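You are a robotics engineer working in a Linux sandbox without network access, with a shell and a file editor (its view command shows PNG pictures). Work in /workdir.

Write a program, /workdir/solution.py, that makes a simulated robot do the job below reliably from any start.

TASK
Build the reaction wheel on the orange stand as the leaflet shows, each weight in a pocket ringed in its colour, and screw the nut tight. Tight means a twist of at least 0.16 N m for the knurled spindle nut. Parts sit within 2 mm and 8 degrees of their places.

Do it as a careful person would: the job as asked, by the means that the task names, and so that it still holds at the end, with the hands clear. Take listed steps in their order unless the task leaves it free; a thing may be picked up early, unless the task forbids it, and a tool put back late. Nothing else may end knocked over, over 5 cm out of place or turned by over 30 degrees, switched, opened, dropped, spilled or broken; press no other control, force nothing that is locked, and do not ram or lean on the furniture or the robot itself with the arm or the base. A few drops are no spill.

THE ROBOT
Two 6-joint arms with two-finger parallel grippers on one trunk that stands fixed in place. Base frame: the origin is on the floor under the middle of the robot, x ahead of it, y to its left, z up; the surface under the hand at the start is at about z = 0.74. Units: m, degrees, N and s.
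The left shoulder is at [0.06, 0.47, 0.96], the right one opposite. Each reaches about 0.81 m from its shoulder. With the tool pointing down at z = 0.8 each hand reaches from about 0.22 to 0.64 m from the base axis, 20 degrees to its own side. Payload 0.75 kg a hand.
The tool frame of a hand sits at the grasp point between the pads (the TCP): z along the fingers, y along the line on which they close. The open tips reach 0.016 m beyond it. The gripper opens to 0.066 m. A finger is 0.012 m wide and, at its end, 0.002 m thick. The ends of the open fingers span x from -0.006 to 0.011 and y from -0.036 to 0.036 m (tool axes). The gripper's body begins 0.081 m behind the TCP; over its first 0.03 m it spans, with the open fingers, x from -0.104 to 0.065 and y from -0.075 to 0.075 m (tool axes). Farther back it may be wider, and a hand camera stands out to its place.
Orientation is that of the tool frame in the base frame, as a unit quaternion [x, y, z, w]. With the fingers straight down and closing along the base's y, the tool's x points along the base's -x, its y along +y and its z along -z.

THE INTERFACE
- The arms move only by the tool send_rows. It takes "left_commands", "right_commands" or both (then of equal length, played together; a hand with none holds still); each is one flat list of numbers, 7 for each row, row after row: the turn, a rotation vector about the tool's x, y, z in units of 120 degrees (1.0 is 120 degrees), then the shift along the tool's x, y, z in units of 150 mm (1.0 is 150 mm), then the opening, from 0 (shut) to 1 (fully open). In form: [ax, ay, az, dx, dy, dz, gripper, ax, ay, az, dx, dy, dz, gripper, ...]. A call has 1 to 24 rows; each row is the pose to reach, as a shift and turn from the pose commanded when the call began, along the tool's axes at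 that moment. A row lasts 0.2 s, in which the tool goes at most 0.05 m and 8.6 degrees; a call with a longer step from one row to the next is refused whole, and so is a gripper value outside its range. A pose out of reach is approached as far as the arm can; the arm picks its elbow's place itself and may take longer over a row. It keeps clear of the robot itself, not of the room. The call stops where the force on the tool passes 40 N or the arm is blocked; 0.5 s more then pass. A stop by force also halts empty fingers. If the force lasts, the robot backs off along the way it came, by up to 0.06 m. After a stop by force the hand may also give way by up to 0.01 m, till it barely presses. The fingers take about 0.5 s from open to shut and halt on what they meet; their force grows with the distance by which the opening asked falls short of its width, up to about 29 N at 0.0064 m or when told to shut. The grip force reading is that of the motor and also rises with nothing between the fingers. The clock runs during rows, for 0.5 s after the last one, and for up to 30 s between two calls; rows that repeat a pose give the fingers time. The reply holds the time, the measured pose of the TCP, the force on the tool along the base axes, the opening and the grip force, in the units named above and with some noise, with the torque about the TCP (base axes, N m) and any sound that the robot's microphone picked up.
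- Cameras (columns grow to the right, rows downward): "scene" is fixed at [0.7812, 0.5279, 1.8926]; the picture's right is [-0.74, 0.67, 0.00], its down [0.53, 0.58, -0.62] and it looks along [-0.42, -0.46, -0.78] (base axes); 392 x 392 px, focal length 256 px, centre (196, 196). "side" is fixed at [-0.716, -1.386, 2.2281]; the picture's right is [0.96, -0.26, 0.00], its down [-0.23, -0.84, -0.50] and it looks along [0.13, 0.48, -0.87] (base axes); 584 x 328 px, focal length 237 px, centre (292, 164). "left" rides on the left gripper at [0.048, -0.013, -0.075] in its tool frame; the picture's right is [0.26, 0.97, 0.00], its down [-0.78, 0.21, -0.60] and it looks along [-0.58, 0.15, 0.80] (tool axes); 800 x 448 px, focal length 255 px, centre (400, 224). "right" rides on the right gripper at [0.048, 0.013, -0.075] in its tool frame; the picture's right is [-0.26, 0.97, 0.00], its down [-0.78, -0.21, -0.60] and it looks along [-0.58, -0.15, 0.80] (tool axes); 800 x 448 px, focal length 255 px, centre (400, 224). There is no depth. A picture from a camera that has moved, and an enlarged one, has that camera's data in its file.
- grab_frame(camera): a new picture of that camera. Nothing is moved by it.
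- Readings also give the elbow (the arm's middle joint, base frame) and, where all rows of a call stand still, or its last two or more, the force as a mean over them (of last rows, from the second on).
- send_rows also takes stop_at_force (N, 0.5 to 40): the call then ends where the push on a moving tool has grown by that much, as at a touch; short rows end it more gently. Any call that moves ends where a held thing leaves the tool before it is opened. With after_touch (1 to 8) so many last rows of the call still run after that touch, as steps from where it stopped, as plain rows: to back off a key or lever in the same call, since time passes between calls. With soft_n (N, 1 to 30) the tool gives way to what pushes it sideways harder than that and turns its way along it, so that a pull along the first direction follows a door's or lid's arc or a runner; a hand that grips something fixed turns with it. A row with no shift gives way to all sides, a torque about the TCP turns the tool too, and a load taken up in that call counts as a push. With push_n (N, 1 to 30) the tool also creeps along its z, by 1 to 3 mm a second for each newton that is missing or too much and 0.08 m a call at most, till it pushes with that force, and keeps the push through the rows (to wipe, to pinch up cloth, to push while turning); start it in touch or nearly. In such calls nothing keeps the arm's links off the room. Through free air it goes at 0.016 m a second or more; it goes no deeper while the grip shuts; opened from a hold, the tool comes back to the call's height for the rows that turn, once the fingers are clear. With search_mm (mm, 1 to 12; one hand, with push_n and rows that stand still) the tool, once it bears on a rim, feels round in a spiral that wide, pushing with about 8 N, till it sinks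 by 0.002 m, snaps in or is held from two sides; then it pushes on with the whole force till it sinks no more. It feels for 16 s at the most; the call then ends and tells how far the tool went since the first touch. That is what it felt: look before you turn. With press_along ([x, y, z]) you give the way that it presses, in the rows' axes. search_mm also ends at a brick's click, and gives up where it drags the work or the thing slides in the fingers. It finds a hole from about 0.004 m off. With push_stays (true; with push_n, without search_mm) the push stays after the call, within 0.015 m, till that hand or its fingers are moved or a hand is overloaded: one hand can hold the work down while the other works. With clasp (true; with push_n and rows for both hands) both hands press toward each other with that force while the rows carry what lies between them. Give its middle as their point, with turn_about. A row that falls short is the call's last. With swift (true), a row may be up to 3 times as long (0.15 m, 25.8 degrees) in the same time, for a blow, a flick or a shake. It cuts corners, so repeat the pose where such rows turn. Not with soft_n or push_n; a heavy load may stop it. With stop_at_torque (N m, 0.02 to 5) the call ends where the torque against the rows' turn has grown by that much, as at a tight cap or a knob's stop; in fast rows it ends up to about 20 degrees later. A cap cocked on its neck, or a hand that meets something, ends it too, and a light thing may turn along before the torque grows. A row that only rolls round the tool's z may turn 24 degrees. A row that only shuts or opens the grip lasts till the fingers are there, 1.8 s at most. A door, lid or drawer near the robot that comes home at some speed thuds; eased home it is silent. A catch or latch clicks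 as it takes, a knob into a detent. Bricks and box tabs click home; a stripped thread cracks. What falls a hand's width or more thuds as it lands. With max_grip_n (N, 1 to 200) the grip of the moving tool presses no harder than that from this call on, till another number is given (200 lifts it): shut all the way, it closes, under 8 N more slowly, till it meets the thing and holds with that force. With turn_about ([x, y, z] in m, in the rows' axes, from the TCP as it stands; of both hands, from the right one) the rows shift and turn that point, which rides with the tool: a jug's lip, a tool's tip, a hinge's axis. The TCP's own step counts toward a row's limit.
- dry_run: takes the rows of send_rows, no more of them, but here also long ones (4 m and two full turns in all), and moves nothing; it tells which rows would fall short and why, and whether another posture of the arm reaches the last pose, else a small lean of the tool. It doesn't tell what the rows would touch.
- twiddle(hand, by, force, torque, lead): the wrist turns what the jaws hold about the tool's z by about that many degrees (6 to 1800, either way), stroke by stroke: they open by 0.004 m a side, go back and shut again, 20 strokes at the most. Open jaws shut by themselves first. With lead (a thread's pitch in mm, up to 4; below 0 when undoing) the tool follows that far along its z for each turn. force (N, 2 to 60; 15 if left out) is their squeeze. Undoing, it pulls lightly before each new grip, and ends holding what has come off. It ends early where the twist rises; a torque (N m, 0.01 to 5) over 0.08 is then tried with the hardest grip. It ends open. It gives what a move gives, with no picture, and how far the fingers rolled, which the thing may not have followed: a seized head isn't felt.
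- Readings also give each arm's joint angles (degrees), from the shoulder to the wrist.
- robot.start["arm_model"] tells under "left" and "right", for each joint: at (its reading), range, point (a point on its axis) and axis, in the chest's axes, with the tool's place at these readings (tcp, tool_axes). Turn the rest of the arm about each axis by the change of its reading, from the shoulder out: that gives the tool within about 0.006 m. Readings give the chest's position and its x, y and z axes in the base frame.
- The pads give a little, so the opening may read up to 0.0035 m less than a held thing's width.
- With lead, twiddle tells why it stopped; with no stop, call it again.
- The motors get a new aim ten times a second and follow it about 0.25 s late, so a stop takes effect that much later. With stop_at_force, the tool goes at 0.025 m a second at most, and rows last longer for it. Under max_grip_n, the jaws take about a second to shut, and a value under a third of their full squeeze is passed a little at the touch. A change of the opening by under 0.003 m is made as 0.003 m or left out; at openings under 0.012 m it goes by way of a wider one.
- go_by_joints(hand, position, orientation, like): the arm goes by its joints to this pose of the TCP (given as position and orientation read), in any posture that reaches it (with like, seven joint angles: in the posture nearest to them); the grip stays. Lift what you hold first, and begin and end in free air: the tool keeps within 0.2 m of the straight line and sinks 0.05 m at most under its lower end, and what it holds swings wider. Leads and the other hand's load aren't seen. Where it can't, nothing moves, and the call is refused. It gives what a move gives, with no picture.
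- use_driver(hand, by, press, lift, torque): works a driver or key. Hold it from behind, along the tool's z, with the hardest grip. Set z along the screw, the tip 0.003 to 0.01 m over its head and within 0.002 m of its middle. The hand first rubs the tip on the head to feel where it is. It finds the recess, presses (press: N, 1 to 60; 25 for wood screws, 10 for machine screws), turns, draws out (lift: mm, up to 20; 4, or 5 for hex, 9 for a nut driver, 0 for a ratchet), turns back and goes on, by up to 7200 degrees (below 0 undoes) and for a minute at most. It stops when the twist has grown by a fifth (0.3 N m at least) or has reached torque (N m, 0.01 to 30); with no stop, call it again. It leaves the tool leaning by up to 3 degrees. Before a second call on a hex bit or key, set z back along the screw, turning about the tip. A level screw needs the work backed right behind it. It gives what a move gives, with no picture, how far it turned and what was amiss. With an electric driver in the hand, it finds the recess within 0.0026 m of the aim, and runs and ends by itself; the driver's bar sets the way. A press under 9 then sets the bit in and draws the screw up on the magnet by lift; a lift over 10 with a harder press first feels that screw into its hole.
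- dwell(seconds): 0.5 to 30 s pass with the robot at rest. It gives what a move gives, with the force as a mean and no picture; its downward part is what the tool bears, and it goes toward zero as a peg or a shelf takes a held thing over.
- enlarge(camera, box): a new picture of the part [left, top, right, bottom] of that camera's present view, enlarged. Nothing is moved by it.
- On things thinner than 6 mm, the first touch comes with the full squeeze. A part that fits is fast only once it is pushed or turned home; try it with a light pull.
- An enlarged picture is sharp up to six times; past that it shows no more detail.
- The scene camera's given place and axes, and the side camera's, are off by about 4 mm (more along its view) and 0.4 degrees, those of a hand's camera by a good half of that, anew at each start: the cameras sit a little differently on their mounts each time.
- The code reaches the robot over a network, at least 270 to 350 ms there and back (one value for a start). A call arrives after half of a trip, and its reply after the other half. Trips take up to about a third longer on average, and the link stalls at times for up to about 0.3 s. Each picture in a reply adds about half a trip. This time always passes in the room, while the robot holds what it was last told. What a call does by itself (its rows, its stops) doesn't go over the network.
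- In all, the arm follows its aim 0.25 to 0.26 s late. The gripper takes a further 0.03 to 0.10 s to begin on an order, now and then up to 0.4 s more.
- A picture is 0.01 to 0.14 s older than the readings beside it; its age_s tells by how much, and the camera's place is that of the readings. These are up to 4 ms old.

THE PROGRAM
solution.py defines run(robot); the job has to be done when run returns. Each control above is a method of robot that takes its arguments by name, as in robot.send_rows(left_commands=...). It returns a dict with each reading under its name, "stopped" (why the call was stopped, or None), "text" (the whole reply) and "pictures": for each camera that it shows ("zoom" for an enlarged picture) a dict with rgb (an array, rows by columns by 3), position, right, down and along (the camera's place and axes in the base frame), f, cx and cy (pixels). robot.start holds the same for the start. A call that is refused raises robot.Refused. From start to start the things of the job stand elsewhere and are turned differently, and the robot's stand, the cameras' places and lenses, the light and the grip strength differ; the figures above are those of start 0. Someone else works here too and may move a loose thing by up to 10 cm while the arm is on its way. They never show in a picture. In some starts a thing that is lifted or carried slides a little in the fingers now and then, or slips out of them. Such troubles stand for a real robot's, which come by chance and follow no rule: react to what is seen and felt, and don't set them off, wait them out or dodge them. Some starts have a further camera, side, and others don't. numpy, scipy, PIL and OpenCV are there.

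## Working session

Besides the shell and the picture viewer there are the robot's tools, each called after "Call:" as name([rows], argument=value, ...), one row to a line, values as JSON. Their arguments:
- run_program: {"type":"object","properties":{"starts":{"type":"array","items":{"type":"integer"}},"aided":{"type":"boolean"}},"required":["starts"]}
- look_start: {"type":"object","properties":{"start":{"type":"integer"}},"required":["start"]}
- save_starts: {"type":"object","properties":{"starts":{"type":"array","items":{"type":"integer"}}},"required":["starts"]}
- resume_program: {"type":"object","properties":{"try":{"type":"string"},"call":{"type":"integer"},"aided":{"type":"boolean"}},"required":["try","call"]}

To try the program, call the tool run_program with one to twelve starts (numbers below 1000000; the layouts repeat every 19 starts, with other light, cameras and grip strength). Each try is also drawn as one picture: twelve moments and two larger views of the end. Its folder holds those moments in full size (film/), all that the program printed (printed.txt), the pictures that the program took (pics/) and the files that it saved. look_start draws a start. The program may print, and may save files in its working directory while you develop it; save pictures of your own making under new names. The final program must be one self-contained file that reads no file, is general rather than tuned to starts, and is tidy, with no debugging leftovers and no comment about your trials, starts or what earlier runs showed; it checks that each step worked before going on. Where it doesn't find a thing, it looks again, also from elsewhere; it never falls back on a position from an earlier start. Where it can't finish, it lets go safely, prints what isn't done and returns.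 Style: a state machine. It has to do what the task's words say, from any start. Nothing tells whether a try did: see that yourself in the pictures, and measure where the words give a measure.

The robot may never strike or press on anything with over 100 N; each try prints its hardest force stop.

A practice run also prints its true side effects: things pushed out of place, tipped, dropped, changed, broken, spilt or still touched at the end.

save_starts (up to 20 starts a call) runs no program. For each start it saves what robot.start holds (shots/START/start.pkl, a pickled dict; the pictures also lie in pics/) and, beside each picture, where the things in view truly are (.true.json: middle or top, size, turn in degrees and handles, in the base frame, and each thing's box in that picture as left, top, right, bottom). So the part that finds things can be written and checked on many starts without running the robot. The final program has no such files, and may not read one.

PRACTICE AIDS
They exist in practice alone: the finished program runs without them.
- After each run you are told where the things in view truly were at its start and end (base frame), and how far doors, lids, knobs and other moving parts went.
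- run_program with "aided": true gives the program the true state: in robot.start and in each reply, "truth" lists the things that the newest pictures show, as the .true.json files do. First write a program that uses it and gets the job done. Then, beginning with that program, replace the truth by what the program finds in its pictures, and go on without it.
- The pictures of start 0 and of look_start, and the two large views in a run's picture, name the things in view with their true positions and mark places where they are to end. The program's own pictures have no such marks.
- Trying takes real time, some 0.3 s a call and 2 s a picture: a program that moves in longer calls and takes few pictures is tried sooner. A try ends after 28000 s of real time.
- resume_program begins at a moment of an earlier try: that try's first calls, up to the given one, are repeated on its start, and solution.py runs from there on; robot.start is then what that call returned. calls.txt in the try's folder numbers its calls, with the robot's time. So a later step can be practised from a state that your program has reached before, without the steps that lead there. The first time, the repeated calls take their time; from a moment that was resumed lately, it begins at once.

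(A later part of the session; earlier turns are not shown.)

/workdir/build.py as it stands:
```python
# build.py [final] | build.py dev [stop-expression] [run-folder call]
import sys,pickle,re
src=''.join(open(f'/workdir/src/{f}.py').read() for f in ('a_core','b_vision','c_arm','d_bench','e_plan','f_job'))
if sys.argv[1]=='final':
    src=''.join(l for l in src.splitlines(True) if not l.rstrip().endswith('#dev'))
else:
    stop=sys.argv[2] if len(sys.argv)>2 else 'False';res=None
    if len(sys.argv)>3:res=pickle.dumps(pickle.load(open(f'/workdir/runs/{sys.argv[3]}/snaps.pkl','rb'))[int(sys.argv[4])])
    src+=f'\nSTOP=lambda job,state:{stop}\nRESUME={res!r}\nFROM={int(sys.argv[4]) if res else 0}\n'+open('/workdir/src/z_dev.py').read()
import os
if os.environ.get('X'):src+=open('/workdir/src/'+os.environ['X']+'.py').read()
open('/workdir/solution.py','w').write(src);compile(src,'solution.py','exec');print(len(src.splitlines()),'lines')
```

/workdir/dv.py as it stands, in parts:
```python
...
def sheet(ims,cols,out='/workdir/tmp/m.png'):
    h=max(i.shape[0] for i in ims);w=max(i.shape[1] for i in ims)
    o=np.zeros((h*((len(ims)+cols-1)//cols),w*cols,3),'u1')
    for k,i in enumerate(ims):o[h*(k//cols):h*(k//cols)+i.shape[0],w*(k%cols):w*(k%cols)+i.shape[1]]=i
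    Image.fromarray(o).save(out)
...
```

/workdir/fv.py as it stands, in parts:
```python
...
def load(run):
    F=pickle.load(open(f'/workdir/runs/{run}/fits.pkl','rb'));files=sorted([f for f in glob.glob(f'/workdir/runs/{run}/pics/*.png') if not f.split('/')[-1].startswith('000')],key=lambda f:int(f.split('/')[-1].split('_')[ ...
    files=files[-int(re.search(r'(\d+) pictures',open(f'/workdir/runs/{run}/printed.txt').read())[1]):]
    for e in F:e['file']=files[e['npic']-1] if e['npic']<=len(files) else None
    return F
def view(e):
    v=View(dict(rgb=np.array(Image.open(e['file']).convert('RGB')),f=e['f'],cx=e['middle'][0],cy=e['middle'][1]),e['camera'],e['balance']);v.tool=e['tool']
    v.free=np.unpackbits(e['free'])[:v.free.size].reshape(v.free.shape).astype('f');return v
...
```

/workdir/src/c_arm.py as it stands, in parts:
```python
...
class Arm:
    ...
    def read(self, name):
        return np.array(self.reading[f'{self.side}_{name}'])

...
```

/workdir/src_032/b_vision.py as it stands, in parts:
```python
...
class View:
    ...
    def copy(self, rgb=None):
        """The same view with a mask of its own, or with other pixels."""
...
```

```bash
cd /workdir; sed -n 260,600p src/f_job.py; cat src/z_dev.py src/x14.py
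```

```text
        return State.APPROACH

    def approach(self):
        """Goes over the chosen part and looks whether the table is still as it was."""
        arm, part = self.use(self.plan.arm), self.plan.part
        self.travel(arm, raised(part.pose @ inv(self.plan.held), 0.13), OPEN)
        self.scan(arm)
        for now in self.bench.loose:
            if now.kind is part.kind and norm(now.place - part.place) < 8 * MM:
                part.pose[:3, 3] = now.place
                self.bench.loose[self.bench.loose.index(now)] = part
                return State.GRASP
        return self.setback(f'the {part.kind.name} is not where it was', State.CHOOSE)

    @staticmethod
    def seize(arm, part, held, **grip):
        """Comes down over a part, measures its place and shuts the fingers on it; False if it isn't there."""
        kind, T = part.kind, part.pose @ inv(held)
        over = (kind.height - kind.tips + 0.010) * Z
        arm.move(shifted(T, over + 0.018 * Z), opening=kind.width + SPARE)
        servo = Servo(arm, shifted(T, over), held[:3, 3])
        view = arm.look(part.middle, 2 * kind.radius + 0.035)
        freedom = leeway(6 * (tilt_of(part.pose) > 3 * DEG), 5 * (kind is WHEEL), 5, 3)
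        seen = measure(view, kind, part.pose, 6 * MM, freedom, names=colours(view) if part.toppled else None)
        dev.show('grasp', view, kind, seen, part.pose)  #dev
        if seen.quality < 0.6:
            return False
        part.pose = seen.pose
        servo.lower(part.place, 1.2 * MM)
        arm.set_fingers(0.0, **grip)
        return arm.grips(kind)

    def grasp(self):
        arm, part, kind = self.plan.arm, self.plan.part, self.plan.part.kind
        self.bench.loose.remove(part)
        if not self.seize(arm, part, self.plan.held):
            return self.setback(f'the {kind.name} is not between the fingers', State.RECOVER)
        held = foot_out(kind, inv(arm.pose) @ part.pose)
        arm.holding, arm.held = kind, shifted(held if kind is WHEEL else squared(held), -held[1, 3] * Y)
        arm.move(shifted(arm.pose, 0.045 * Z), 0.012)
        if not self.inspect(arm):
            return self.setback(f'the {kind.name} sits oddly in the fingers', State.SET_DOWN)
        return State.MOUNT if self.plan.spot is None else State.SET_DOWN

    def set_down(self):
        """Puts the held part on the table where the left hand can take it."""
        arm, kind = self.active, self.active.holding
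        T = self.planner.spot(arm, Part(kind, arm.pose @ arm.held), arm.held)
        if T is None:
            return self.setback(f'no room to put the {kind.name} down', State.LEAVE)
        place = apply(T, arm.held[:3, 3])
        self.travel(arm, raised(T, 0.09))
        self.scan(arm)
        if self.bench.free_round(place[None]) < kind.radius + 0.012:
            return self.setback(f'something is where the {kind.name} was to stand', State.SET_DOWN)
        arm.move(shifted(T, 0.035 * Z))
        before = arm.held
        self.inspect(arm)
        self.put_down(arm, pose(place, (T @ before)[:3, :3]) @ inv(arm.held))
        return State.CHOOSE

    def put_down(self, arm, T):
        """Lowers the held part toward tool pose T till something bears it, and lets go."""
        kind, foot = arm.holding, arm.held[:3, 3]
        servo = Servo(arm, shifted(T, 0.012 * Z), foot)
        servo.lower(np.r_[apply(T, foot)[:2], TABLE - 3 * MM], 5 * MM)
        self.bench.loose.append(Part(kind, pose(np.r_[servo.place[:2], TABLE], upright(T @ arm.held)[:3, :3])))
        self.let_go(arm, kind.width + SPARE)

    @staticmethod
    def let_go(arm, opening):
        arm.set_fingers(opening)
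        arm.move(shifted(arm.pose, 0.045 * Z), 0.01)

    # ------------------------------------------------------------ states: building

    def pockets(self, kind):
        """The empty pockets for a weight, those of its own colour first; for other parts, just None."""
        return sorted(self.empty_pockets, key=lambda k: RINGS[k] != kind.colour) if is_weight(kind) else [None]

    def seat(self, kind, pocket):
        """Where the foot of a part belongs, and where it first meets the stand."""
        if is_weight(kind):
            return apply(self.wheel.pose, POCKETS[pocket] + np.outer([POCKET_FLOOR, WHEEL.face], Z))
        return self.bench.on_spindle(SEAT[kind.name]), self.bench.on_spindle(TIP)

    def mount(self):
        """Brings the held part over its place, checks how it sits in the fingers, and feeds it in."""
        arm, kind = self.left, self.left.holding
        pocket = self.pockets(kind)[0]
        seat, mouth = self.seat(kind, pocket)
        cost, T = self.planner.mounting(kind, arm.held, mouth + 0.014 * Z)
        if cost == math.inf:
            return self.setback(f'the {kind.name} has turned too far in the fingers', State.SET_DOWN)
        self.travel(arm, shifted(T, 0.022 * Z))
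        servo, before = Servo(arm, T, arm.held[:3, 3]), arm.held
        if not self.inspect(arm):
            return self.setback(f'the {kind.name} sits oddly in the fingers', State.SET_DOWN)
        if norm(step_between(before, arm.held)[:3]) > 2 * DEG:
            return self.setback(f'the {kind.name} has turned in the fingers', State.MOUNT)
        if is_weight(kind):
            self.find_wheel(self.look(arm, self.wheel.place + WHEEL.face * Z, 0.11))
            seat, mouth = self.seat(kind, pocket)
        servo.point = arm.held[:3, 3]
        servo.lower(mouth, 0.6 * MM)
        if kind is NUT:
            self.servo = servo
            return State.START_NUT
        if self.feed(servo, kind, seat, mouth) and (pocket is None or self.in_pocket(arm, mouth)):
            self.let_go(arm, kind.width + 8 * MM)
            return State.CHECK
        arm.move(shifted(arm.pose, (mouth[2] + 0.03 - servo.place[2]) * Z), 0.008)
        self.inspect(arm)
        return self.setback(f'the {kind.name} did not go in', State.MOUNT)

    @staticmethod
    def feed(servo, kind, seat, mouth):
        """Lowers a part to its seat under a light push, feeling round wherever it hangs. True if it got there."""
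        lowest, stalls = servo.place[2], 0
        slack = 5 * MM if is_weight(kind) else 3 * MM
        for _ in range(70):
            height = servo.place[2]
            inside = height < mouth[2] - 2 * MM
            if height < lowest - 1.5 * MM:
                lowest, stalls = height, 0
            elif servo.load > 2.5:
                stalls += 1
            if height - seat[2] < (slack if servo.load > 2.5 else -1.5 * MM):
                return True
            if stalls > (8 if inside else 4):
                break
            sweep = min(0.5 * MM * stalls, 1.5 * MM) * (stalls > 1)
            wiggle = 3 * DEG * stalls * (kind is WHEEL and inside)
            servo.press(mouth, sweep=sweep, wiggle=wiggle)
        return False

    @staticmethod
    def in_pocket(arm, mouth):
        """Whether a picture bears out that the held weight is upright, with its foot below the mouth of a pocket."""
        view = arm.look(mouth + 5 * MM * Z, 0.045)
        seen = fit(view, cap_edges, view.tool @ arm.held, leeway(4, 0, 2, 2), 1.5 * MM)
        dev.show('in', view, arm.holding._replace(shape=cap_edges), seen, view.tool @ arm.held)  #dev
        return seen.quality > 0.55 and tilt_of(seen.pose) < 10 * DEG and seen.pose[2, 3] < mouth[2] - 2 * MM

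    def look_at_stand(self):
        """A close picture of the assembly from over the spindle."""
        arm, middle = self.use(self.left), self.bench.on_spindle(0.066)
        self.travel(arm, viewpoint(arm, middle, 0.085, lean=5), OPEN)
        return arm.look(middle, 0.125)

    def find_wheel(self, view):
        """Measures the mounted wheel anew, as it has some play on the spindle; False if it isn't seen."""
        clear = view.copy()
        hub = Part(SPACER, pose(self.bench.on_spindle(0.067)))
        for part in [hub] + self.bench.mounted[2:]:
            clear.hide(part.corners(1 * MM))
        seen = measure(clear, WHEEL, self.wheel.pose, 1.5 * MM, leeway(0.2, 5, 2, 3), range(-12, 13, 2))
        dev.show('wheel', clear, WHEEL, seen, self.wheel.pose)  #dev
        if seen.quality > 0.55:
            self.wheel.pose = upright(seen.pose)
        return seen.quality > 0.55

    def sight_seated(self, view, kind, seat, mouth):
        """The part that a picture shows upright at a seat or, failing that, over it; or None."""
        rotation, names = self.bench.stand[:3, :3] @ turn(Z * 90 * DEG), colours(view)
        shape = cap_edges if is_weight(kind) else kind.shape
        freedom = leeway(1, 5, 2, 3) if kind is WHEEL else leeway(3, 0, 1, 1)
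        for highest, bar in ((2.5 * MM, 0.7), (mouth[2] - seat[2] + 2 * MM, 0.55)):
            poses = [pose(seat + height * Z, rotation) for height in np.arange(-2 * MM, highest, MM)]
            rough = best_match(view, shape, spun(poses, range(-14, 15, 2) if kind is WHEEL else (0,)), MM)
            seen = fit(view, shape, rough, freedom, 1.5 * MM)
            dev.show('check', view, kind._replace(shape=shape), seen, pose(seat, rotation))  #dev
            part = Part(kind, upright(seen.pose))
            in_line = norm((part.place - seat)[:2]) < 2.5 * MM and tilt_of(seen.pose) < 8 * DEG
            if seen.quality > bar and in_line and (not is_weight(kind) or part.shows(view, names, kind.colour) > 0.5):
                return part
        return None

    def check(self):
        """Looks whether the part that left the fingers last sits in its place."""
        kind, view = self.plan.part.kind, self.look_at_stand()
        if is_weight(kind) and not self.find_wheel(view):
            return self.setback('the wheel is not to be seen', State.CHECK)
        for pocket in self.pockets(kind):
            seat, mouth = self.seat(kind, pocket)
            part = self.sight_seated(view, kind, seat, mouth)
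            if part and not any(other.kind is kind and part.overlaps(other) for other in self.bench.loose):
                break
        else:
            return self.setback(f'the {kind.name} is not in its place', State.SEARCH)
        if kind is NUT:
            self.nut = part
            return State.RUN_NUT_DOWN
        if part.place[2] > seat[2] + (4.5 * MM if is_weight(kind) else 2.5 * MM) or (is_weight(kind) and RINGS[pocket] != kind.colour):
            self.bench.loose.append(part)
            return self.setback(f'the {kind.name} sits wrongly', State.CHOOSE)
        self.bench.mounted.append(part)
        if kind is WHEEL:
            self.wheel = part
        elif is_weight(kind):
            self.empty_pockets.remove(pocket)
        return State.CHOOSE

    # ------------------------------------------------------------ states: the nut

    def roll(self, angle, **options):
        """Turns the left hand about its own axis; returns the torque against it."""
        arm, count = self.left, math.ceil(abs(angle) / (20 * DEG))
        arm.play([arm.command + ROLL * angle * k / count for k in range(1, count + 1)], **options)
        dev.roll(arm)  #dev
        return arm.read('wrist_torque')[2]

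    def regrip(self, roll, force):
        """Takes the nut on the spindle anew, with the hand rolled back to an angle; False if it isn't there."""
        arm = self.left
        arm.set_fingers(NUT.width + SPARE)
        self.roll(-roll - arm.joints[5])
        self.nut.pose = facing(arm, self.nut.place, roll)
        return self.seize(arm, self.nut, hold(NUT, 0.0, centred=True), max_grip_n=force)

    def start_nut(self):
        """Sets the nut on the spindle, gives it a first turn, and tries with a light pull whether the thread took."""
        arm, servo, tip = self.left, self.servo, self.bench.on_spindle(TIP)
        for _ in range(10):
            servo.press(tip)
            if servo.load > 2.5:
                break
        servo.press(tip, sweep=1.2 * MM)
        self.drag = [self.roll(STROKE - arm.joints[5])]
        resting, height = arm.command, servo.place[2]
        arm.play([resting - PITCH * k * DEG for k in (1.5, 2.5, 3.4)])
        dev.step(servo, tip, 0, 0, 0)  #dev
        if servo.place[2] > height + 3.5 * MM:
            arm.move(shifted(arm.pose, 0.025 * Z), 0.008)
            return self.setback('the nut did not take the thread', State.MOUNT)
        arm.play([resting - PITCH * 1 * DEG] * 2)
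        self.nut = Part(NUT, pose(tip))
        return State.RUN_NUT_DOWN

    def run_nut_down(self):
        """Turns the nut stroke by stroke with a light grip, till it meets the disc."""
        for _ in range(8):
            if not self.regrip(STROKE, 10):
                self.nut = None
                return self.setback('the nut is not on the spindle', State.RECOVER)
            while self.left.joints[5] < STROKE - 15 * DEG:
                self.drag.append(self.roll(30 * DEG))
                if self.drag[-1] > np.median(self.drag) + SEATING:
                    return State.TIGHTEN
        return self.setback('the nut turns without end', State.LEAVE)

    def tighten(self):
        """Turns the nut in small steps with the full grip, till the torque is well over what is asked."""
        for _ in range(3):
            if not self.regrip(30 * DEG, 200):
                return self.setback('the nut is not between the fingers', State.TIGHTEN)
            dev.nut(self)  #dev
            twists = [0.0] * 3
            while not self.tight and len(twists) < 30:
                twists.append(self.roll(1.5 * DEG) - np.median(self.drag))
                self.tight = np.mean(twists[-3:]) > TIGHT
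            if self.tight:
                break
        dev.nut(self)  #dev
        self.let_go(self.left, NUT.width + 10 * MM)
        return State.LEAVE

    # ------------------------------------------------------------ states: trouble, and the end

    def recover(self):
        """Lifts the hand clear after a mishap, and goes to look at where it happened."""
        arm = self.active
        if arm.holding and arm.grips(arm.holding):
            arm.move(shifted(arm.pose, 0.04 * Z), 0.01)
            return State.SET_DOWN
        dev.lost(self)  #dev
        arm.set_fingers(min(max(arm.read('finger_gap') + 8 * MM, 0.02), OPEN), max_grip_n=200)
        arm.move(raised(arm.pose, 0.15), 0.015)
        arm.set_fingers(OPEN)
        if self.bench is None:
            return State.FIND_STAND
        if self.nut:
            return State.RUN_NUT_DOWN
        over_stand = norm((arm.pose[:3, 3] - self.bench.on_spindle(0))[:2]) < STAND.radius
        return State.CHECK if over_stand and self.plan and self.plan.part.kind.name in self.missing() else State.SEARCH

    def leave(self):
        """Puts down anything that is still held, and takes both hands away."""
        arm = self.active
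        if arm.holding:
            T = self.planner.spot(arm, Part(arm.holding, arm.pose @ arm.held), arm.held)
            T = shifted(arm.pose, -0.012 * Z) if T is None else T
            self.travel(arm, shifted(T, 0.035 * Z))
            self.put_down(arm, T)
        for arm in self.arms.values():
            self.park(arm)
        return State.DONE


def run(robot):
    dev.run(robot)  #dev
    return  #dev
    Job(robot).run()


import pickle, time, traceback
np.set_printoptions(precision=1, suppress=True, linewidth=200)
class Dev:
    def __init__(s):
        s.out=open('log.txt','w');s.fits=[];s.job=None;s.t0=time.time();s.calls=0;s.npic=0;s.truth=None;s.snaps={}
    def p(s,*a):print(*a,file=s.out,flush=True)
    def run(s,r):
        s.calls=FROM
        for name in ('send_rows','grab_frame','enlarge'):
            def wrapped(*a,_f=getattr(r,name),_n=name,**k):
                s.calls+=1;out=_f(*a,**k)
                if _n!='send_rows':s.npic+=1;s.truth=out.get('truth')
                extra=[l for l in out['text'].split('\n') if not l.startswith(('right','left','chest','time')) and _n=='send_rows']
                if out['stopped'] or len(extra)>0:s.p('  !!',s.calls,out['stopped'],extra)
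                return out
            setattr(r,name,wrapped)
        if RESUME is not None:
            a,b=r.grab_frame(camera='left'),r.grab_frame(camera='right');A=pickle.loads(RESUME)[1]['arms'];r.start=dict({**A['left']['reading'],**A['right']['reading']},pictures={**a['pictures'],**b['pictures']})
        s.job=job=Job(r)
        sb=job.setback
        def setback(reason,state):s.p('SETBACK',s.calls,reason);return sb(reason,state)
        job.setback=setback
        try:job.run()
        except StopIteration:pass
        except Exception:s.p(traceback.format_exc());print(traceback.format_exc()[-900:])
        pickle.dump(s.fits,open('fits.pkl','wb'));pickle.dump(s.snaps,open('snaps.pkl','wb'))
        print('real %.0f s, cpu %.0f s, %d calls, %d pictures'%(time.time()-s.t0,time.process_time(),s.calls,s.npic))
    def pack(s,job):
        def kd(k):return k.name if k else None
        def part(p):return (p.kind.name,p.pose.copy())
        b=job.bench
        d=dict(arms={k:{n:copy.deepcopy(getattr(a,n)) for n in ('reading','given_mount','mount','balance','errors','lag','command','opening')}|dict(holding=kd(a.holding)) for k,a in job.arms.items()},
               active=job.active.side,stand=b.stand,bare=np.packbits(b.bare),mounted=[part(p) for p in b.mounted],loose=[part(p) for p in b.loose],
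               empty=list(job.empty_pockets),held=job.active.held,plan=job.plan and (job.plan.arm.side,part(job.plan.part),job.plan.held,job.plan.spot))
        for a in d['arms'].values():a['reading']={k:v for k,v in a['reading'].items() if k.startswith(('left','right'))}
        return d
    def begin(s,job,state):
        if RESUME is None:return state
        name,d=pickle.loads(RESUME);K={k.name:k for k in KINDS};part=lambda t:Part(K[t[0]],t[1])
        for k,a in d['arms'].items():
            for n,v in a.items():setattr(job.arms[k],n,K.get(v) if n=='holding' else v)
        job.active=job.arms[d['active']];b=job.bench=Bench(d['stand']);b.bare=np.unpackbits(d['bare'])[:b.bare.size].reshape(b.bare.shape)>0
        b.clutter=1.8*CELL*cv2.distanceTransform((~b.bare).astype(np.uint8),cv2.DIST_L2,3)
        b.mounted=[part(t) for t in d['mounted']];b.loose=[part(t) for t in d['loose']];job.empty_pockets=d['empty'];job.active.held=d['held']
        job.wheel=b.mounted[1] if len(b.mounted)>1 else None;job.planner=Planner(b,job.left,job.right)
        if d['plan']:
            pp=part(d['plan'][1]);pp=next((q for q in b.loose if norm(q.place-pp.place)<1e-3),pp);job.plan=Plan(0,job.arms[d['plan'][0]],pp,*d['plan'][2:])
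        return State[name]
    def state(s,job,state):
        s.p('==',state.name,'call',s.calls,'t%.0f'%job.left.reading['time'] if 'time' in job.left.reading else '')
        if job.bench:s.snaps[s.calls]=(state.name,s.pack(job))
        if STOP(job,state):raise StopIteration
    def world(s):
        return pose([0.49203,0.11,TABLE])@inv(s.job.bench.stand) if s.job.bench else np.eye(4)
    def step(s,sv,target,sink,gain,sweep):
        a=sv.arm;d=(sv.place-target)/MM
        R=turn(-Z*a.joints[0]);d=R@d;m=-R[:2,:2]@sv.miss(target)/MM
        s.p('    %d m %5.1f %5.1f z %5.1f (%5.1f) lvl %5.1f load %4.1f sink %4.1f g %.1f sw %.1f'%(s.calls,m[0],m[1],(sv.place[2]-TABLE)/MM,d[2],(sv.level-TABLE)/MM,sv.load,(sink or 0)/MM,gain,sweep/MM),'trim',sv.trim/DEG*10,'rot',R@turn_of(a.pose[:3,:3]@sv.axes.T)/DEG)
    def keep(s,tag,view,kind,seen):
        s.fits.append(dict(tag=tag,call=s.calls,npic=s.npic,f=view.f,middle=view.middle,camera=view.camera,tool=view.tool,free=np.packbits(view.free>0),shape=kind.shape.__name__,kind=kind.name,pose=seen.pose,quality=seen.quality,balance=s.job.active.balance,truth=s.truth,world=s.world()))
    def scan(s,view):s.keep('scan',view,STAND,Fit(np.eye(4),0,0,0))
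    def show(s,tag,view,kind,seen,expected=None):
        s.keep(tag,view,kind,seen)
        if expected is not None:s.p('  #%d'%(len(s.fits)-1),tag,kind.name,'q %.2f seen %.2f'%(seen.quality,seen.seen),'off',(seen.pose[:3,3]-expected[:3,3])/MM,turn_of(seen.pose[:3,:3]@expected[:3,:3].T)/DEG)
    def held(s,a,view,kind,seen):
        s.keep('held',view,kind,seen);h=inv(view.tool)@seen.pose
        s.p('  #%d'%(len(s.fits)-1),'held',kind.name,'q %.2f seen %.2f'%(seen.quality,seen.seen),'foot',h[:3,3]/MM,'change',(h[:3,3]-a.held[:3,3])/MM,turn_of(h[:3,:3]@a.held[:3,:3].T)/DEG,'gap',a.read('finger_gap'),a.read('grip_force'))
    def calibrated(s,a,stand):
        r=np.array([step_between(stand,a.pose_at(j)@seen) for j,seen,w in a.sightings]).reshape(-1,6)
        s.p('  cal',a.side,len(r),'q',np.array([f['quality']*100 for f in s.fits[-8:]]),a.errors[:9]/DEG,a.errors[9:12]/MM,'hand',a.errors[12:15]/DEG,a.errors[15:]/MM,'mount',(a.mount-a.given_mount)[:3,3]/MM,'rms %.2f deg %.2f mm'%(r[:,:3].std()/DEG,r[:,3:].std()/MM),None if stand is None else stand[:3,3]/MM)
    def bench(s,job):
        s.p('  bench',[(p.kind.name[:5],*(apply(s.world(),p.place)[:2]/MM).round().astype(int).tolist()) for p in job.bench.loose])
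    def plan(s,p):
        T=p.part.pose@inv(p.held)
        s.p('  plan',p.arm.side,p.part.kind.name,apply(s.world(),p.part.place)/MM,'cost %.1f lean %.0f'%(p.cost,math.acos(min(1,-T[2,2]))/DEG),'joints',p.arm.joints_for(T)/DEG,None if p.spot is None else apply(s.world()@p.spot,p.held[:3,3])/MM)
    def roll(s,a):s.p('    %d roll %.1f lag %.2f'%(s.calls,a.joints[5]/DEG,(a.command-a.joints)[5]/DEG),'tq',a.read('wrist_torque').tolist(),'foot',(apply(a.pose,s.job.servo.point)-s.job.bench.on_spindle(0))/MM,'F',a.read('ft_force'),a.read('finger_gap'),a.read('grip_force'))
    def nut(s,job):
        if s.truth is not None:s.p('  nut',[(t['yaw'],t['foot_top_z']) for t in job.robot.grab_frame(camera='left')['truth'] if 'nut' in t['name']])
    def lost(s,job):s.p('  lost at',apply(s.world(),job.active.pose[:3,3])/MM,job.active.read('finger_gap'),[(t['name'][:9],t.get('middle'),t['size']) for t in job.robot.grab_frame(camera='scene').get('truth',[]) if job.plan and job.plan.part.kind.name.split()[-1] in t['name']])
dev=Dev()

# sabotage: let a carried part fall now and then
_play=Arm.play;_sab=dict(left=None,count=0,rng=None,was=None)
def play(self,path,opening=None,**options):
    S=_sab
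    if S['rng'] is None:S['rng']=np.random.default_rng(int(abs(self.robot.start['left_position'][0]*1e4+self.robot.start['right_position'][1]*1e5))+SEED)
    if self.holding is None:S['was']=None
    elif S['was'] is None:
        S['was']=1;S['left']=int(S['rng'].integers(3,26)) if S['count']<4 and S['rng'].random()<(PW if is_weight(self.holding) else PO) else None
    if self.holding and S['left'] is not None and len(path)>1:
        if len(path)>S['left']:
            k=S['left'];S['left']=None;S['count']+=1;kind=self.holding
            if k:_play(self,path[:k],opening,**options)
            self.holding=None;_play(self,path[k:k+3],kind.width+0.005);self.holding=kind
            dev.p('  !! SABOTAGE',kind.name,apply(dev.world(),self.pose[:3,3])/MM);self.opening=0.0
            return _play(self,[self.command]*4)
        S['left']-=len(path)
    return _play(self,path,opening,**options)
Arm.play=play;SEED=0;PW=0.4;PO=0.2
```

```bash
cd /workdir; cp -r src src_033; python3 build.py final; grep -n "dev\b" solution.py | head
```

```text
1592 lines
```

Call:
run_program(starts=[38,39,40,41,42,43])

```text
start 38: the program ran to its end; ended at 1241 s after 882 calls; force stops 0; side effects: none; picture: runs/034_start38/film.png
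truly, at the start (base frame, m): spacer ring middle [0.4, 0.207, 0.745], turned -93.0 degrees; pocketed reaction wheel middle [0.555, 0.369, 0.751], turned -61.0 degrees; brass rim weight middle [0.371, -0.063, 0.75], turned -86.0 degrees; steel rim weight middle [0.369, 0.055, 0.75], turned -113.0 degrees; aluminium rim weight middle [0.327, -0.113, 0.75], turned -63.0 degrees; steel rim weight middle [0.552, -0.109, 0.75], turned -74.0 degrees; brass rim weight middle [0.382, -0.005, 0.75], turned -55.0 degrees; steel rim weight middle [0.397, -0.145, 0.75], turned -106.0 degrees; aluminium rim weight middle [0.573, 0.045, 0.75], turned -112.0 degrees; steel rim weight middle [0.497, -0.061, 0.75], turned -85.0 degrees; clamp disc middle [0.589, -0.025, 0.746], turned -84.0 degrees; knurled spindle nut middle [0.513, 0.229, 0.747], turned -57.0 degrees
truly, at the end (base frame, m): pocketed reaction wheel middle [0.492, 0.11, 0.805], turned -90.0 degrees; brass rim weight middle [0.492, 0.147, 0.807], turned -64.0 degrees; steel rim weight middle [0.466, 0.136, 0.807], turned -101.0 degrees; aluminium rim weight middle [0.455, 0.11, 0.807], turned -41.0 degrees; steel rim weight middle [0.466, 0.084, 0.807], turned -46.0 degrees; brass rim weight middle [0.491, 0.073, 0.807], turned -44.0 degrees; steel rim weight middle [0.518, 0.136, 0.807], turned -65.0 degrees; aluminium rim weight middle [0.528, 0.11, 0.807], turned -82.0 degrees; steel rim weight middle [0.517, 0.084, 0.807], turned -60.0 degrees; clamp disc middle [0.492, 0.11, 0.823], turned -17.0 degrees; knurled spindle nut middle [0.492, 0.11, 0.838], turned 118.0 degrees
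The wheel is built and the nut is tight.

start 39: the program ran to its end; ended at 1166 s after 858 calls; force stops 0; side effects: none; picture: runs/034_start39/film.png
truly, at the start (base frame, m): spacer ring middle [0.322, 0.142, 0.745], turned -106.0 degrees; pocketed reaction wheel middle [0.574, 0.335, 0.751], turned -57.0 degrees; brass rim weight middle [0.493, -0.05, 0.75], turned -103.0 degrees; steel rim weight middle [0.355, 0.009, 0.75], turned -57.0 degrees; aluminium rim weight middle [0.33, -0.046, 0.75], turned -63.0 degrees; steel rim weight middle [0.433, -0.11, 0.75], turned -55.0 degrees; brass rim weight middle [0.394, -0.056, 0.75], turned -105.0 degrees; steel rim weight middle [0.398, -0.096, 0.75], turned -88.0 degrees; steel rim weight middle [0.322, -0.002, 0.75], turned -90.0 degrees; clamp disc middle [0.602, -0.067, 0.746], turned -54.0 degrees; knurled spindle nut middle [0.615, 0.122, 0.747], turned -89.0 degrees
truly, at the end (base frame, m): pocketed reaction wheel middle [0.492, 0.11, 0.805], turned -89.0 degrees; brass rim weight middle [0.493, 0.072, 0.807], turned -81.0 degrees; steel rim weight middle [0.466, 0.083, 0.807], turned -45.0 degrees; aluminium rim weight middle [0.455, 0.109, 0.807], turned -43.0 degrees; steel rim weight middle [0.518, 0.136, 0.807], turned -25.0 degrees; brass rim weight middle [0.491, 0.146, 0.807], turned -84.0 degrees; steel rim weight middle [0.519, 0.084, 0.807], turned -71.0 degrees; aluminium rim weight middle [0.529, 0.11, 0.807], turned -30.0 degrees; steel rim weight middle [0.465, 0.135, 0.807], turned -68.0 degrees; clamp disc middle [0.492, 0.109, 0.823], turned -16.0 degrees; knurled spindle nut middle [0.492, 0.11, 0.838], turned 102.0 degrees
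Setback: the steel weight is not between the fingers.
The wheel is built and the nut is tight.

start 40: the program ran to its end; ended at 1260 s after 922 calls; force stops 0; side effects: none; picture: runs/034_start40/film.png
truly, at the start (base frame, m): spacer ring middle [0.385, 0.199, 0.745], turned -86.0 degrees; pocketed reaction wheel middle [0.565, 0.342, 0.751], turned -38.0 degrees; brass rim weight middle [0.399, 0.042, 0.75], turned -60.0 degrees; steel rim weight middle [0.54, 0.008, 0.75], turned -87.0 degrees; aluminium rim weight middle [0.338, -0.079, 0.75], turned -116.0 degrees; steel rim weight middle [0.503, -0.071, 0.75], turned -117.0 degrees; brass rim weight middle [0.371, -0.099, 0.75], turned -103.0 degrees; steel rim weight middle [0.388, -0.134, 0.75], turned -122.0 degrees; clamp disc middle [0.587, -0.112, 0.746], turned -101.0 degrees; knurled spindle nut middle [0.6, 0.153, 0.747], turned -94.0 degrees; leaflet middle [0.781, 0.172, 0.873], turned -97.0 degrees
truly, at the end (base frame, m): pocketed reaction wheel middle [0.492, 0.11, 0.805], turned -92.0 degrees; brass rim weight middle [0.493, 0.147, 0.807], turned -46.0 degrees; steel rim weight middle [0.519, 0.135, 0.807], turned -52.0 degrees; brass rim weight middle [0.49, 0.073, 0.807], turned -86.0 degrees; steel rim weight middle [0.517, 0.083, 0.807], turned -89.0 degrees; aluminium rim weight middle [0.529, 0.109, 0.807], turned -83.0 degrees; steel rim weight middle [0.467, 0.137, 0.807], turned -9.0 degrees; clamp disc middle [0.492, 0.109, 0.823], turned -62.0 degrees; knurled spindle nut middle [0.492, 0.11, 0.838], turned 128.0 degrees
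The wheel is built and the nut is tight.

start 41: the program ran to its end; ended at 1159 s after 844 calls; force stops 0; side effects: none; picture: runs/034_start41/film.png
truly, at the start (base frame, m): spacer ring middle [0.4, 0.159, 0.745], turned -94.0 degrees; pocketed reaction wheel middle [0.557, 0.341, 0.751], turned -68.0 degrees; brass rim weight middle [0.602, -0.006, 0.75], turned -104.0 degrees; steel rim weight middle [0.343, 0.092, 0.75], turned -115.0 degrees; aluminium rim weight middle [0.377, -0.114, 0.75], turned -53.0 degrees; steel rim weight middle [0.558, 0.016, 0.75], turned -75.0 degrees; brass rim weight middle [0.319, -0.05, 0.75], turned -66.0 degrees; steel rim weight middle [0.415, -0.125, 0.75], turned -105.0 degrees; aluminium rim weight middle [0.452, -0.032, 0.75], turned -62.0 degrees; steel rim weight middle [0.376, 0.018, 0.75], turned -110.0 degrees; clamp disc middle [0.621, -0.093, 0.746], turned -84.0 degrees; knurled spindle nut middle [0.607, 0.189, 0.747], turned -87.0 degrees; leaflet middle [0.759, 0.187, 0.873], turned -92.0 degrees
truly, at the end (base frame, m): pocketed reaction wheel middle [0.492, 0.11, 0.805], turned -88.0 degrees; brass rim weight middle [0.493, 0.073, 0.807], turned -76.0 degrees; aluminium rim weight middle [0.529, 0.111, 0.807], turned -28.0 degrees; steel rim weight middle [0.517, 0.137, 0.807], turned -43.0 degrees; brass rim weight middle [0.491, 0.146, 0.807], turned -34.0 degrees; steel rim weight middle [0.519, 0.085, 0.807], turned -67.0 degrees; aluminium rim weight middle [0.455, 0.108, 0.807], turned -73.0 degrees; steel rim weight middle [0.465, 0.135, 0.807], turned -93.0 degrees; clamp disc middle [0.492, 0.109, 0.823], turned -62.0 degrees; knurled spindle nut middle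 [0.492, 0.11, 0.838], turned 104.0 degrees
The wheel is built and the nut is tight.

start 42: the program ran to its end; ended at 1077 s after 813 calls; force stops 0; side effects: none; picture: runs/034_start42/film.png
truly, at the start (base frame, m): spacer ring middle [0.334, 0.138, 0.745], turned -73.0 degrees; pocketed reaction wheel middle [0.536, 0.373, 0.751], turned -54.0 degrees; brass rim weight middle [0.402, -0.024, 0.75], turned -83.0 degrees; steel rim weight middle [0.507, -0.058, 0.75], turned -58.0 degrees; aluminium rim weight middle [0.496, -0.149, 0.75], turned -83.0 degrees; steel rim weight middle [0.394, 0.011, 0.75], turned -59.0 degrees; brass rim weight middle [0.365, -0.048, 0.75], turned -80.0 degrees; steel rim weight middle [0.553, -0.189, 0.75], turned -98.0 degrees; aluminium rim weight middle [0.583, 0.103, 0.75], turned -105.0 degrees; steel rim weight middle [0.455, -0.036, 0.75], turned -67.0 degrees; clamp disc middle [0.577, -0.059, 0.746], turned -85.0 degrees; knurled spindle nut middle [0.56, 0.26, 0.747], turned -112.0 degrees
truly, at the end (base frame, m): pocketed reaction wheel middle [0.492, 0.11, 0.805], turned -89.0 degrees; brass rim weight middle [0.492, 0.146, 0.807], turned -62.0 degrees; steel rim weight middle [0.518, 0.084, 0.807], turned -29.0 degrees; aluminium rim weight middle [0.529, 0.11, 0.807], turned -43.0 degrees; steel rim weight middle [0.466, 0.135, 0.807], turned -45.0 degrees; brass rim weight middle [0.493, 0.073, 0.807], turned -63.0 degrees; steel rim weight middle [0.517, 0.136, 0.807], turned -50.0 degrees; aluminium rim weight middle [0.455, 0.109, 0.807], turned -73.0 degrees; clamp disc middle [0.492, 0.109, 0.823], turned -47.0 degrees; knurled spindle nut middle [0.492, 0.11,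 0.838], turned 40.0 degrees
The wheel is built and the nut is tight.

start 43: the program ran to its end; ended at 1370 s after 971 calls; force stops 0; side effects: none; picture: runs/034_start43/film.png
truly, at the start (base frame, m): spacer ring middle [0.402, 0.204, 0.745], turned -114.0 degrees; pocketed reaction wheel middle [0.433, 0.337, 0.751], turned -55.0 degrees; brass rim weight middle [0.539, -0.067, 0.75], turned -120.0 degrees; steel rim weight middle [0.551, -0.013, 0.75], turned -97.0 degrees; aluminium rim weight middle [0.445, -0.169, 0.75], turned -118.0 degrees; steel rim weight middle [0.391, 0.022, 0.75], turned -108.0 degrees; brass rim weight middle [0.329, -0.023, 0.75], turned -82.0 degrees; steel rim weight middle [0.382, -0.15, 0.75], turned -69.0 degrees; aluminium rim weight middle [0.591, 0.112, 0.75], turned -96.0 degrees; steel rim weight middle [0.504, -0.103, 0.75], turned -61.0 degrees; clamp disc middle [0.621, 0.016, 0.746], turned -90.0 degrees; knurled spindle nut middle [0.568, 0.284, 0.747], turned -93.0 degrees
truly, at the end (base frame, m): pocketed reaction wheel middle [0.492, 0.11, 0.805], turned -90.0 degrees; brass rim weight middle [0.492, 0.073, 0.807], turned -94.0 degrees; steel rim weight middle [0.518, 0.136, 0.807], turned -64.0 degrees; steel rim weight middle [0.466, 0.136, 0.807], turned -94.0 degrees; brass rim weight middle [0.492, 0.146, 0.807], turned -56.0 degrees; steel rim weight middle [0.518, 0.083, 0.807], turned -34.0 degrees; aluminium rim weight middle [0.528, 0.109, 0.807], turned -76.0 degrees; steel rim weight middle [0.465, 0.083, 0.807], turned -35.0 degrees; clamp disc middle [0.492, 0.109, 0.823], turned -16.0 degrees; knurled spindle nut middle [0.492, 0.11, 0.838], turned 73.0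 degrees
The wheel is built and the nut is tight.
```

View /workdir/runs/034_start40/film.png

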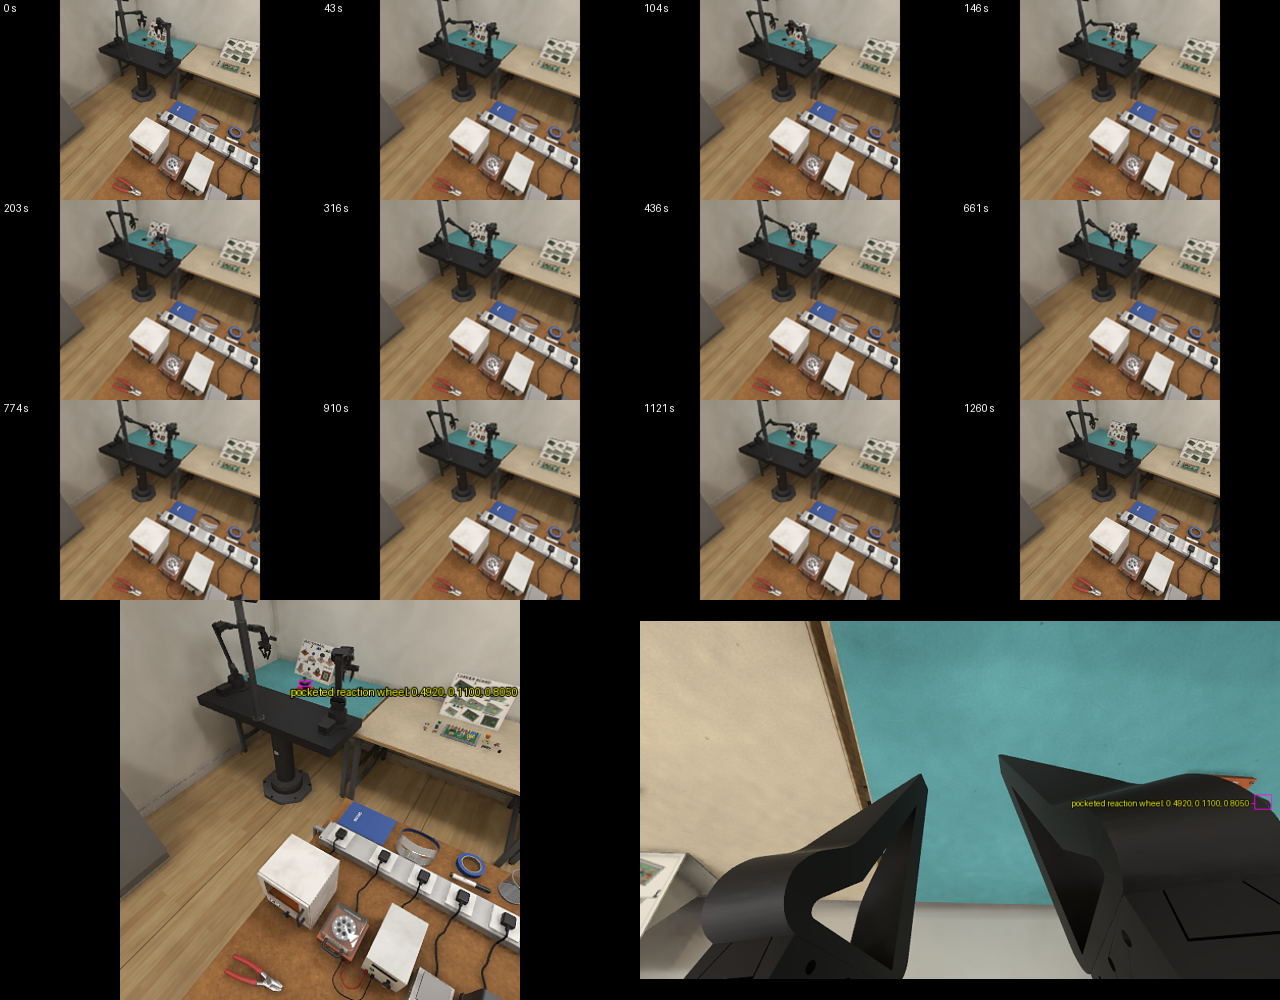

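```bash
cd /workdir; cat fv.py; cat tt9.py; cat sm.py; ls runs | tail -30; du -sh runs; df -h . | tail -1
```

```text
# fv.py run cols scale idx... : overlays of logged fits
exec(open('/workdir/dv.py').read())
import glob,re
def load(run):
    F=pickle.load(open(f'/workdir/runs/{run}/fits.pkl','rb'));files=sorted([f for f in glob.glob(f'/workdir/runs/{run}/pics/*.png') if not f.split('/')[-1].startswith('000')],key=lambda f:int(f.split('/')[-1].split('_')[0]))
    files=files[-int(re.search(r'(\d+) pictures',open(f'/workdir/runs/{run}/printed.txt').read())[1]):]
    for e in F:e['file']=files[e['npic']-1] if e['npic']<=len(files) else None
    return F
def view(e):
    v=View(dict(rgb=np.array(Image.open(e['file']).convert('RGB')),f=e['f'],cx=e['middle'][0],cy=e['middle'][1]),e['camera'],e['balance']);v.tool=e['tool']
    v.free=np.unpackbits(e['free'])[:v.free.size].reshape(v.free.shape).astype('f');return v
if __name__=='__main__' and len(sys.argv)>4:
    F=load(sys.argv[1]);ims=[];sc=float(sys.argv[3])
    for i in map(int,sys.argv[4:]):
        e=F[i];im=overlay(view(e),[(globals()[e['shape']],e['pose'])])[:,100:700].copy();im=cv2.resize(im,None,fx=sc,fy=sc,interpolation=cv2.INTER_AREA);cv2.putText(im,f"{i} {e['tag']} {e['quality']:.2f}",(4,14),0,0.5,(255,255,255),1);ims.append(im)
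    sheet(ims,int(sys.argv[2]))
__name__='x';exec(open('/workdir/fv.py').read())
for d in sorted(glob.glob('/workdir/runs/03[23]_start*')):
    run=d.split('/')[-1];F=pickle.load(open(d+'/fits.pkl','rb'));seen={}
    for i,e in enumerate(F):
        T=e['truth'] or []
        W=[t for t in T if 'wheel' in t['name'] and t['centre'][2]>0.8]
        for t in T:
            if 'weight' in t['name'] and W and 0.751<t['centre'][2]<0.82 and np.hypot(t['centre'][0]-.492,t['centre'][1]-.11)<0.09 and (min(t['tilt'],180-t['tilt'])>6 or abs(t['centre'][2]-.807)>.0015) and e['tag'] in('wheel','wide','stray'):
                c=np.array(t['centre'][:2])-[.492,.11];a=math.degrees(math.atan2(c[1],c[0]))-W[0]['yaw'];a=(a+22.5)%45-22.5;r=norm(c)*1e3
                seen.setdefault((t['name'][:5],t['centre'][2],min(t['tilt'],180-t['tilt']),round(r),round(r*a*DEG)),i)
    print(run,list(seen.items())[:7])
# sm.py run-prefix : summary of a batch
import sys,glob,re
for d in sorted(glob.glob(f'/workdir/runs/{sys.argv[1]}_start*'),key=lambda d:int(d.split('start')[-1])):
    P=open(d+'/printed.txt').read().strip().split('\n');print('---',d.split('/')[-1],' | '.join(l for l in P if not l.startswith('Setback'))[:250])
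    try:
        for l in open(d+'/log.txt'):
            if l.startswith(('SETBACK','  !!','  lost')):print('   ',l.strip()[:170])
    except FileNotFoundError:print('   ',[l for l in P if l.startswith('Setback')])
030_start7
030_start8
030_start9
031_start1
031_start13
031_start4
032_start1
032_start13
032_start16
032_start4
032_start5
032_start8
033_start0
033_start1
033_start10
033_start18
033_start2
033_start3
033_start4
033_start5
033_start6
033_start7
033_start8
033_start9
034_start38
034_start39
034_start40
034_start41
034_start42
034_start43
4.0G	runs
/dev/vda        252G  6.3G   75G   8% /
```

```bash
cd /workdir; cat dv.py | head -40; python3 tt9.py; cat > tt10.py <<'E'
__name__='x';exec(open('/workdir/fv.py').read())
C=[('033_start1',47),('033_start2',94),('033_start3',35),('033_start5',59),('033_start7',112),('033_start8',70),('033_start8',149),('032_start13',52),('032_start5',52)]
ims=[]
for r,i in C:
    e=load(r)[i];v=view(e);im=np.clip(v.rgb,0,255).astype('u1')[:,150:650].copy();cv2.putText(im,f"{r} {i} {e['tag']}",(4,14),0,0.5,(255,255,255),1);ims.append(im)
sheet(ims,3)
E
python3 tt10.py
```

```text
# development helpers
import pickle,sys
from PIL import Image
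for f in ('a_core','b_vision','c_arm','d_bench'):exec(open(f'/workdir/src/{f}.py').read())
np.set_printoptions(precision=2,suppress=True,linewidth=170)
MOUNT={s:pose([0.0477,-g*0.0129,-0.0748],Rotation.from_euler('ZX',[90-g*14.87,-36.65],degrees=True).as_matrix()) for s,g in (('left',1),('right',-1))}
def overlay(view,items,sc=1,gamma=0.7):
    im=(255*np.clip(view.rgb/255,0,1)**gamma).astype('u1');im=cv2.resize(im,None,fx=sc,fy=sc,interpolation=cv2.INTER_CUBIC)
    m=cv2.resize(view.free,None,fx=sc,fy=sc,interpolation=cv2.INTER_NEAREST)>0;im[m^(cv2.erode(m.astype('u1'),np.ones((3,3)))>0)]=(255,0,255)
    for shape,T in items:
        for u,v in view.project(apply(T,outline(view,shape,T)[0]))*sc:
            if 1<=u<im.shape[1]-1 and 1<=v<im.shape[0]-1:im[int(v-.5):int(v-.5)+2,int(u-.5):int(u-.5)+2]=(255,255,0)
    return im
def sheet(ims,cols,out='/workdir/tmp/m.png'):
    h=max(i.shape[0] for i in ims);w=max(i.shape[1] for i in ims)
    o=np.zeros((h*((len(ims)+cols-1)//cols),w*cols,3),'u1')
    for k,i in enumerate(ims):o[h*(k//cols):h*(k//cols)+i.shape[0],w*(k%cols):w*(k%cols)+i.shape[1]]=i
    Image.fromarray(o).save(out)
def campose(p):
    R=np.array([p['right'],p['down'],p['along']]).T;u,_,v=np.linalg.svd(R);return pose(p['position'],u@v)
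def view_of(e):
    v=View(dict(rgb=e['rgb'],f=e['f'],cx=e['middle'][0],cy=e['middle'][1]),e['camera']);v.free=e['free'].astype('f');return v
PAL=np.array([(0,120,120),(255,0,0),(255,128,0),(255,255,0),(0,255,0),(0,0,255),(220,220,220),(0,0,0)],'u1')
032_start1 [(('steel', 0.816, 0, 28, 9), 51), (('steel', 0.808, 63, 19, 2), 51), (('alumi', 0.816, 0, 41, -12), 51)]
032_start13 [(('alumi', 0.81, 53, 37, 2), 52), (('steel', 0.757, 90, 36, 13), 52), (('steel', 0.811, 63, 35, 3), 52)]
032_start16 [(('alumi', 0.815, 21, 22, -8), 52), (('steel', 0.76, 0, 74, 15), 52)]
032_start4 [(('steel', 0.816, 0, 28, 10), 59), (('steel', 0.816, 0, 31, 6), 59)]
032_start5 [(('steel', 0.81, 50, 37, 2), 52)]
032_start8 [(('alumi', 0.816, 0, 43, -13), 59)]
033_start0 [(('brass', 0.813, 90, 48, -15), 34)]
033_start1 [(('steel', 0.811, 47, 40, -2), 47), (('steel', 0.811, 47, 40, -3), 91), (('steel', 0.811, 56, 40, -3), 99), (('steel', 0.811, 57, 40, -2), 102), (('steel', 0.811, 64, 40, -4), 107), (('steel', 0.811, 57, 40, -3), 110), (('steel', 0.811, 52, 40, -3), 116)]
033_start10 []
033_start18 [(('brass', 0.811, 86, 20, -6), 37), (('brass', 0.811, 85, 20, -6), 102), (('brass', 0.81, 77, 19, -3), 129), (('brass', 0.808, 83, 20, 2), 139)]
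033_start2 [(('steel', 0.81, 53, 39, 1), 94), (('steel', 0.809, 51, 39, 1), 123), (('steel', 0.81, 52, 38, 0), 126), (('steel', 0.81, 51, 39, 1), 129), (('steel', 0.81, 54, 38, 0), 132), (('steel', 0.809, 55, 39, 1), 135), (('steel', 0.81, 53, 38, 0), 141)]
033_start3 [(('brass', 0.81, 46, 37, -2), 35), (('brass', 0.81, 46, 37, -1), 78), (('alumi', 0.809, 73, 21, 2), 84), (('alumi', 0.809, 74, 20, 1), 119), (('brass', 0.809, 47, 38, -2), 119), (('alumi', 0.809, 72, 20, 3), 122), (('brass', 0.81, 56, 38, -2), 122)]
033_start4 []
033_start5 [(('brass', 0.811, 67, 39, 2), 59)]
033_start6 []
033_start7 [(('steel', 0.81, 55, 39, 0), 112), (('steel', 0.81, 54, 38, 0), 132), (('steel', 0.81, 48, 40, 1), 144), (('steel', 0.81, 13, 38, 0), 147)]
033_start8 [(('steel', 0.81, 51, 37, -2), 70), (('alumi', 0.81, 56, 35, 0), 149), (('alumi', 0.81, 54, 35, -1), 210), (('alumi', 0.81, 53, 35, 0), 222)]
033_start9 [(('steel', 0.76, 0, 65, -10), 88)]
```

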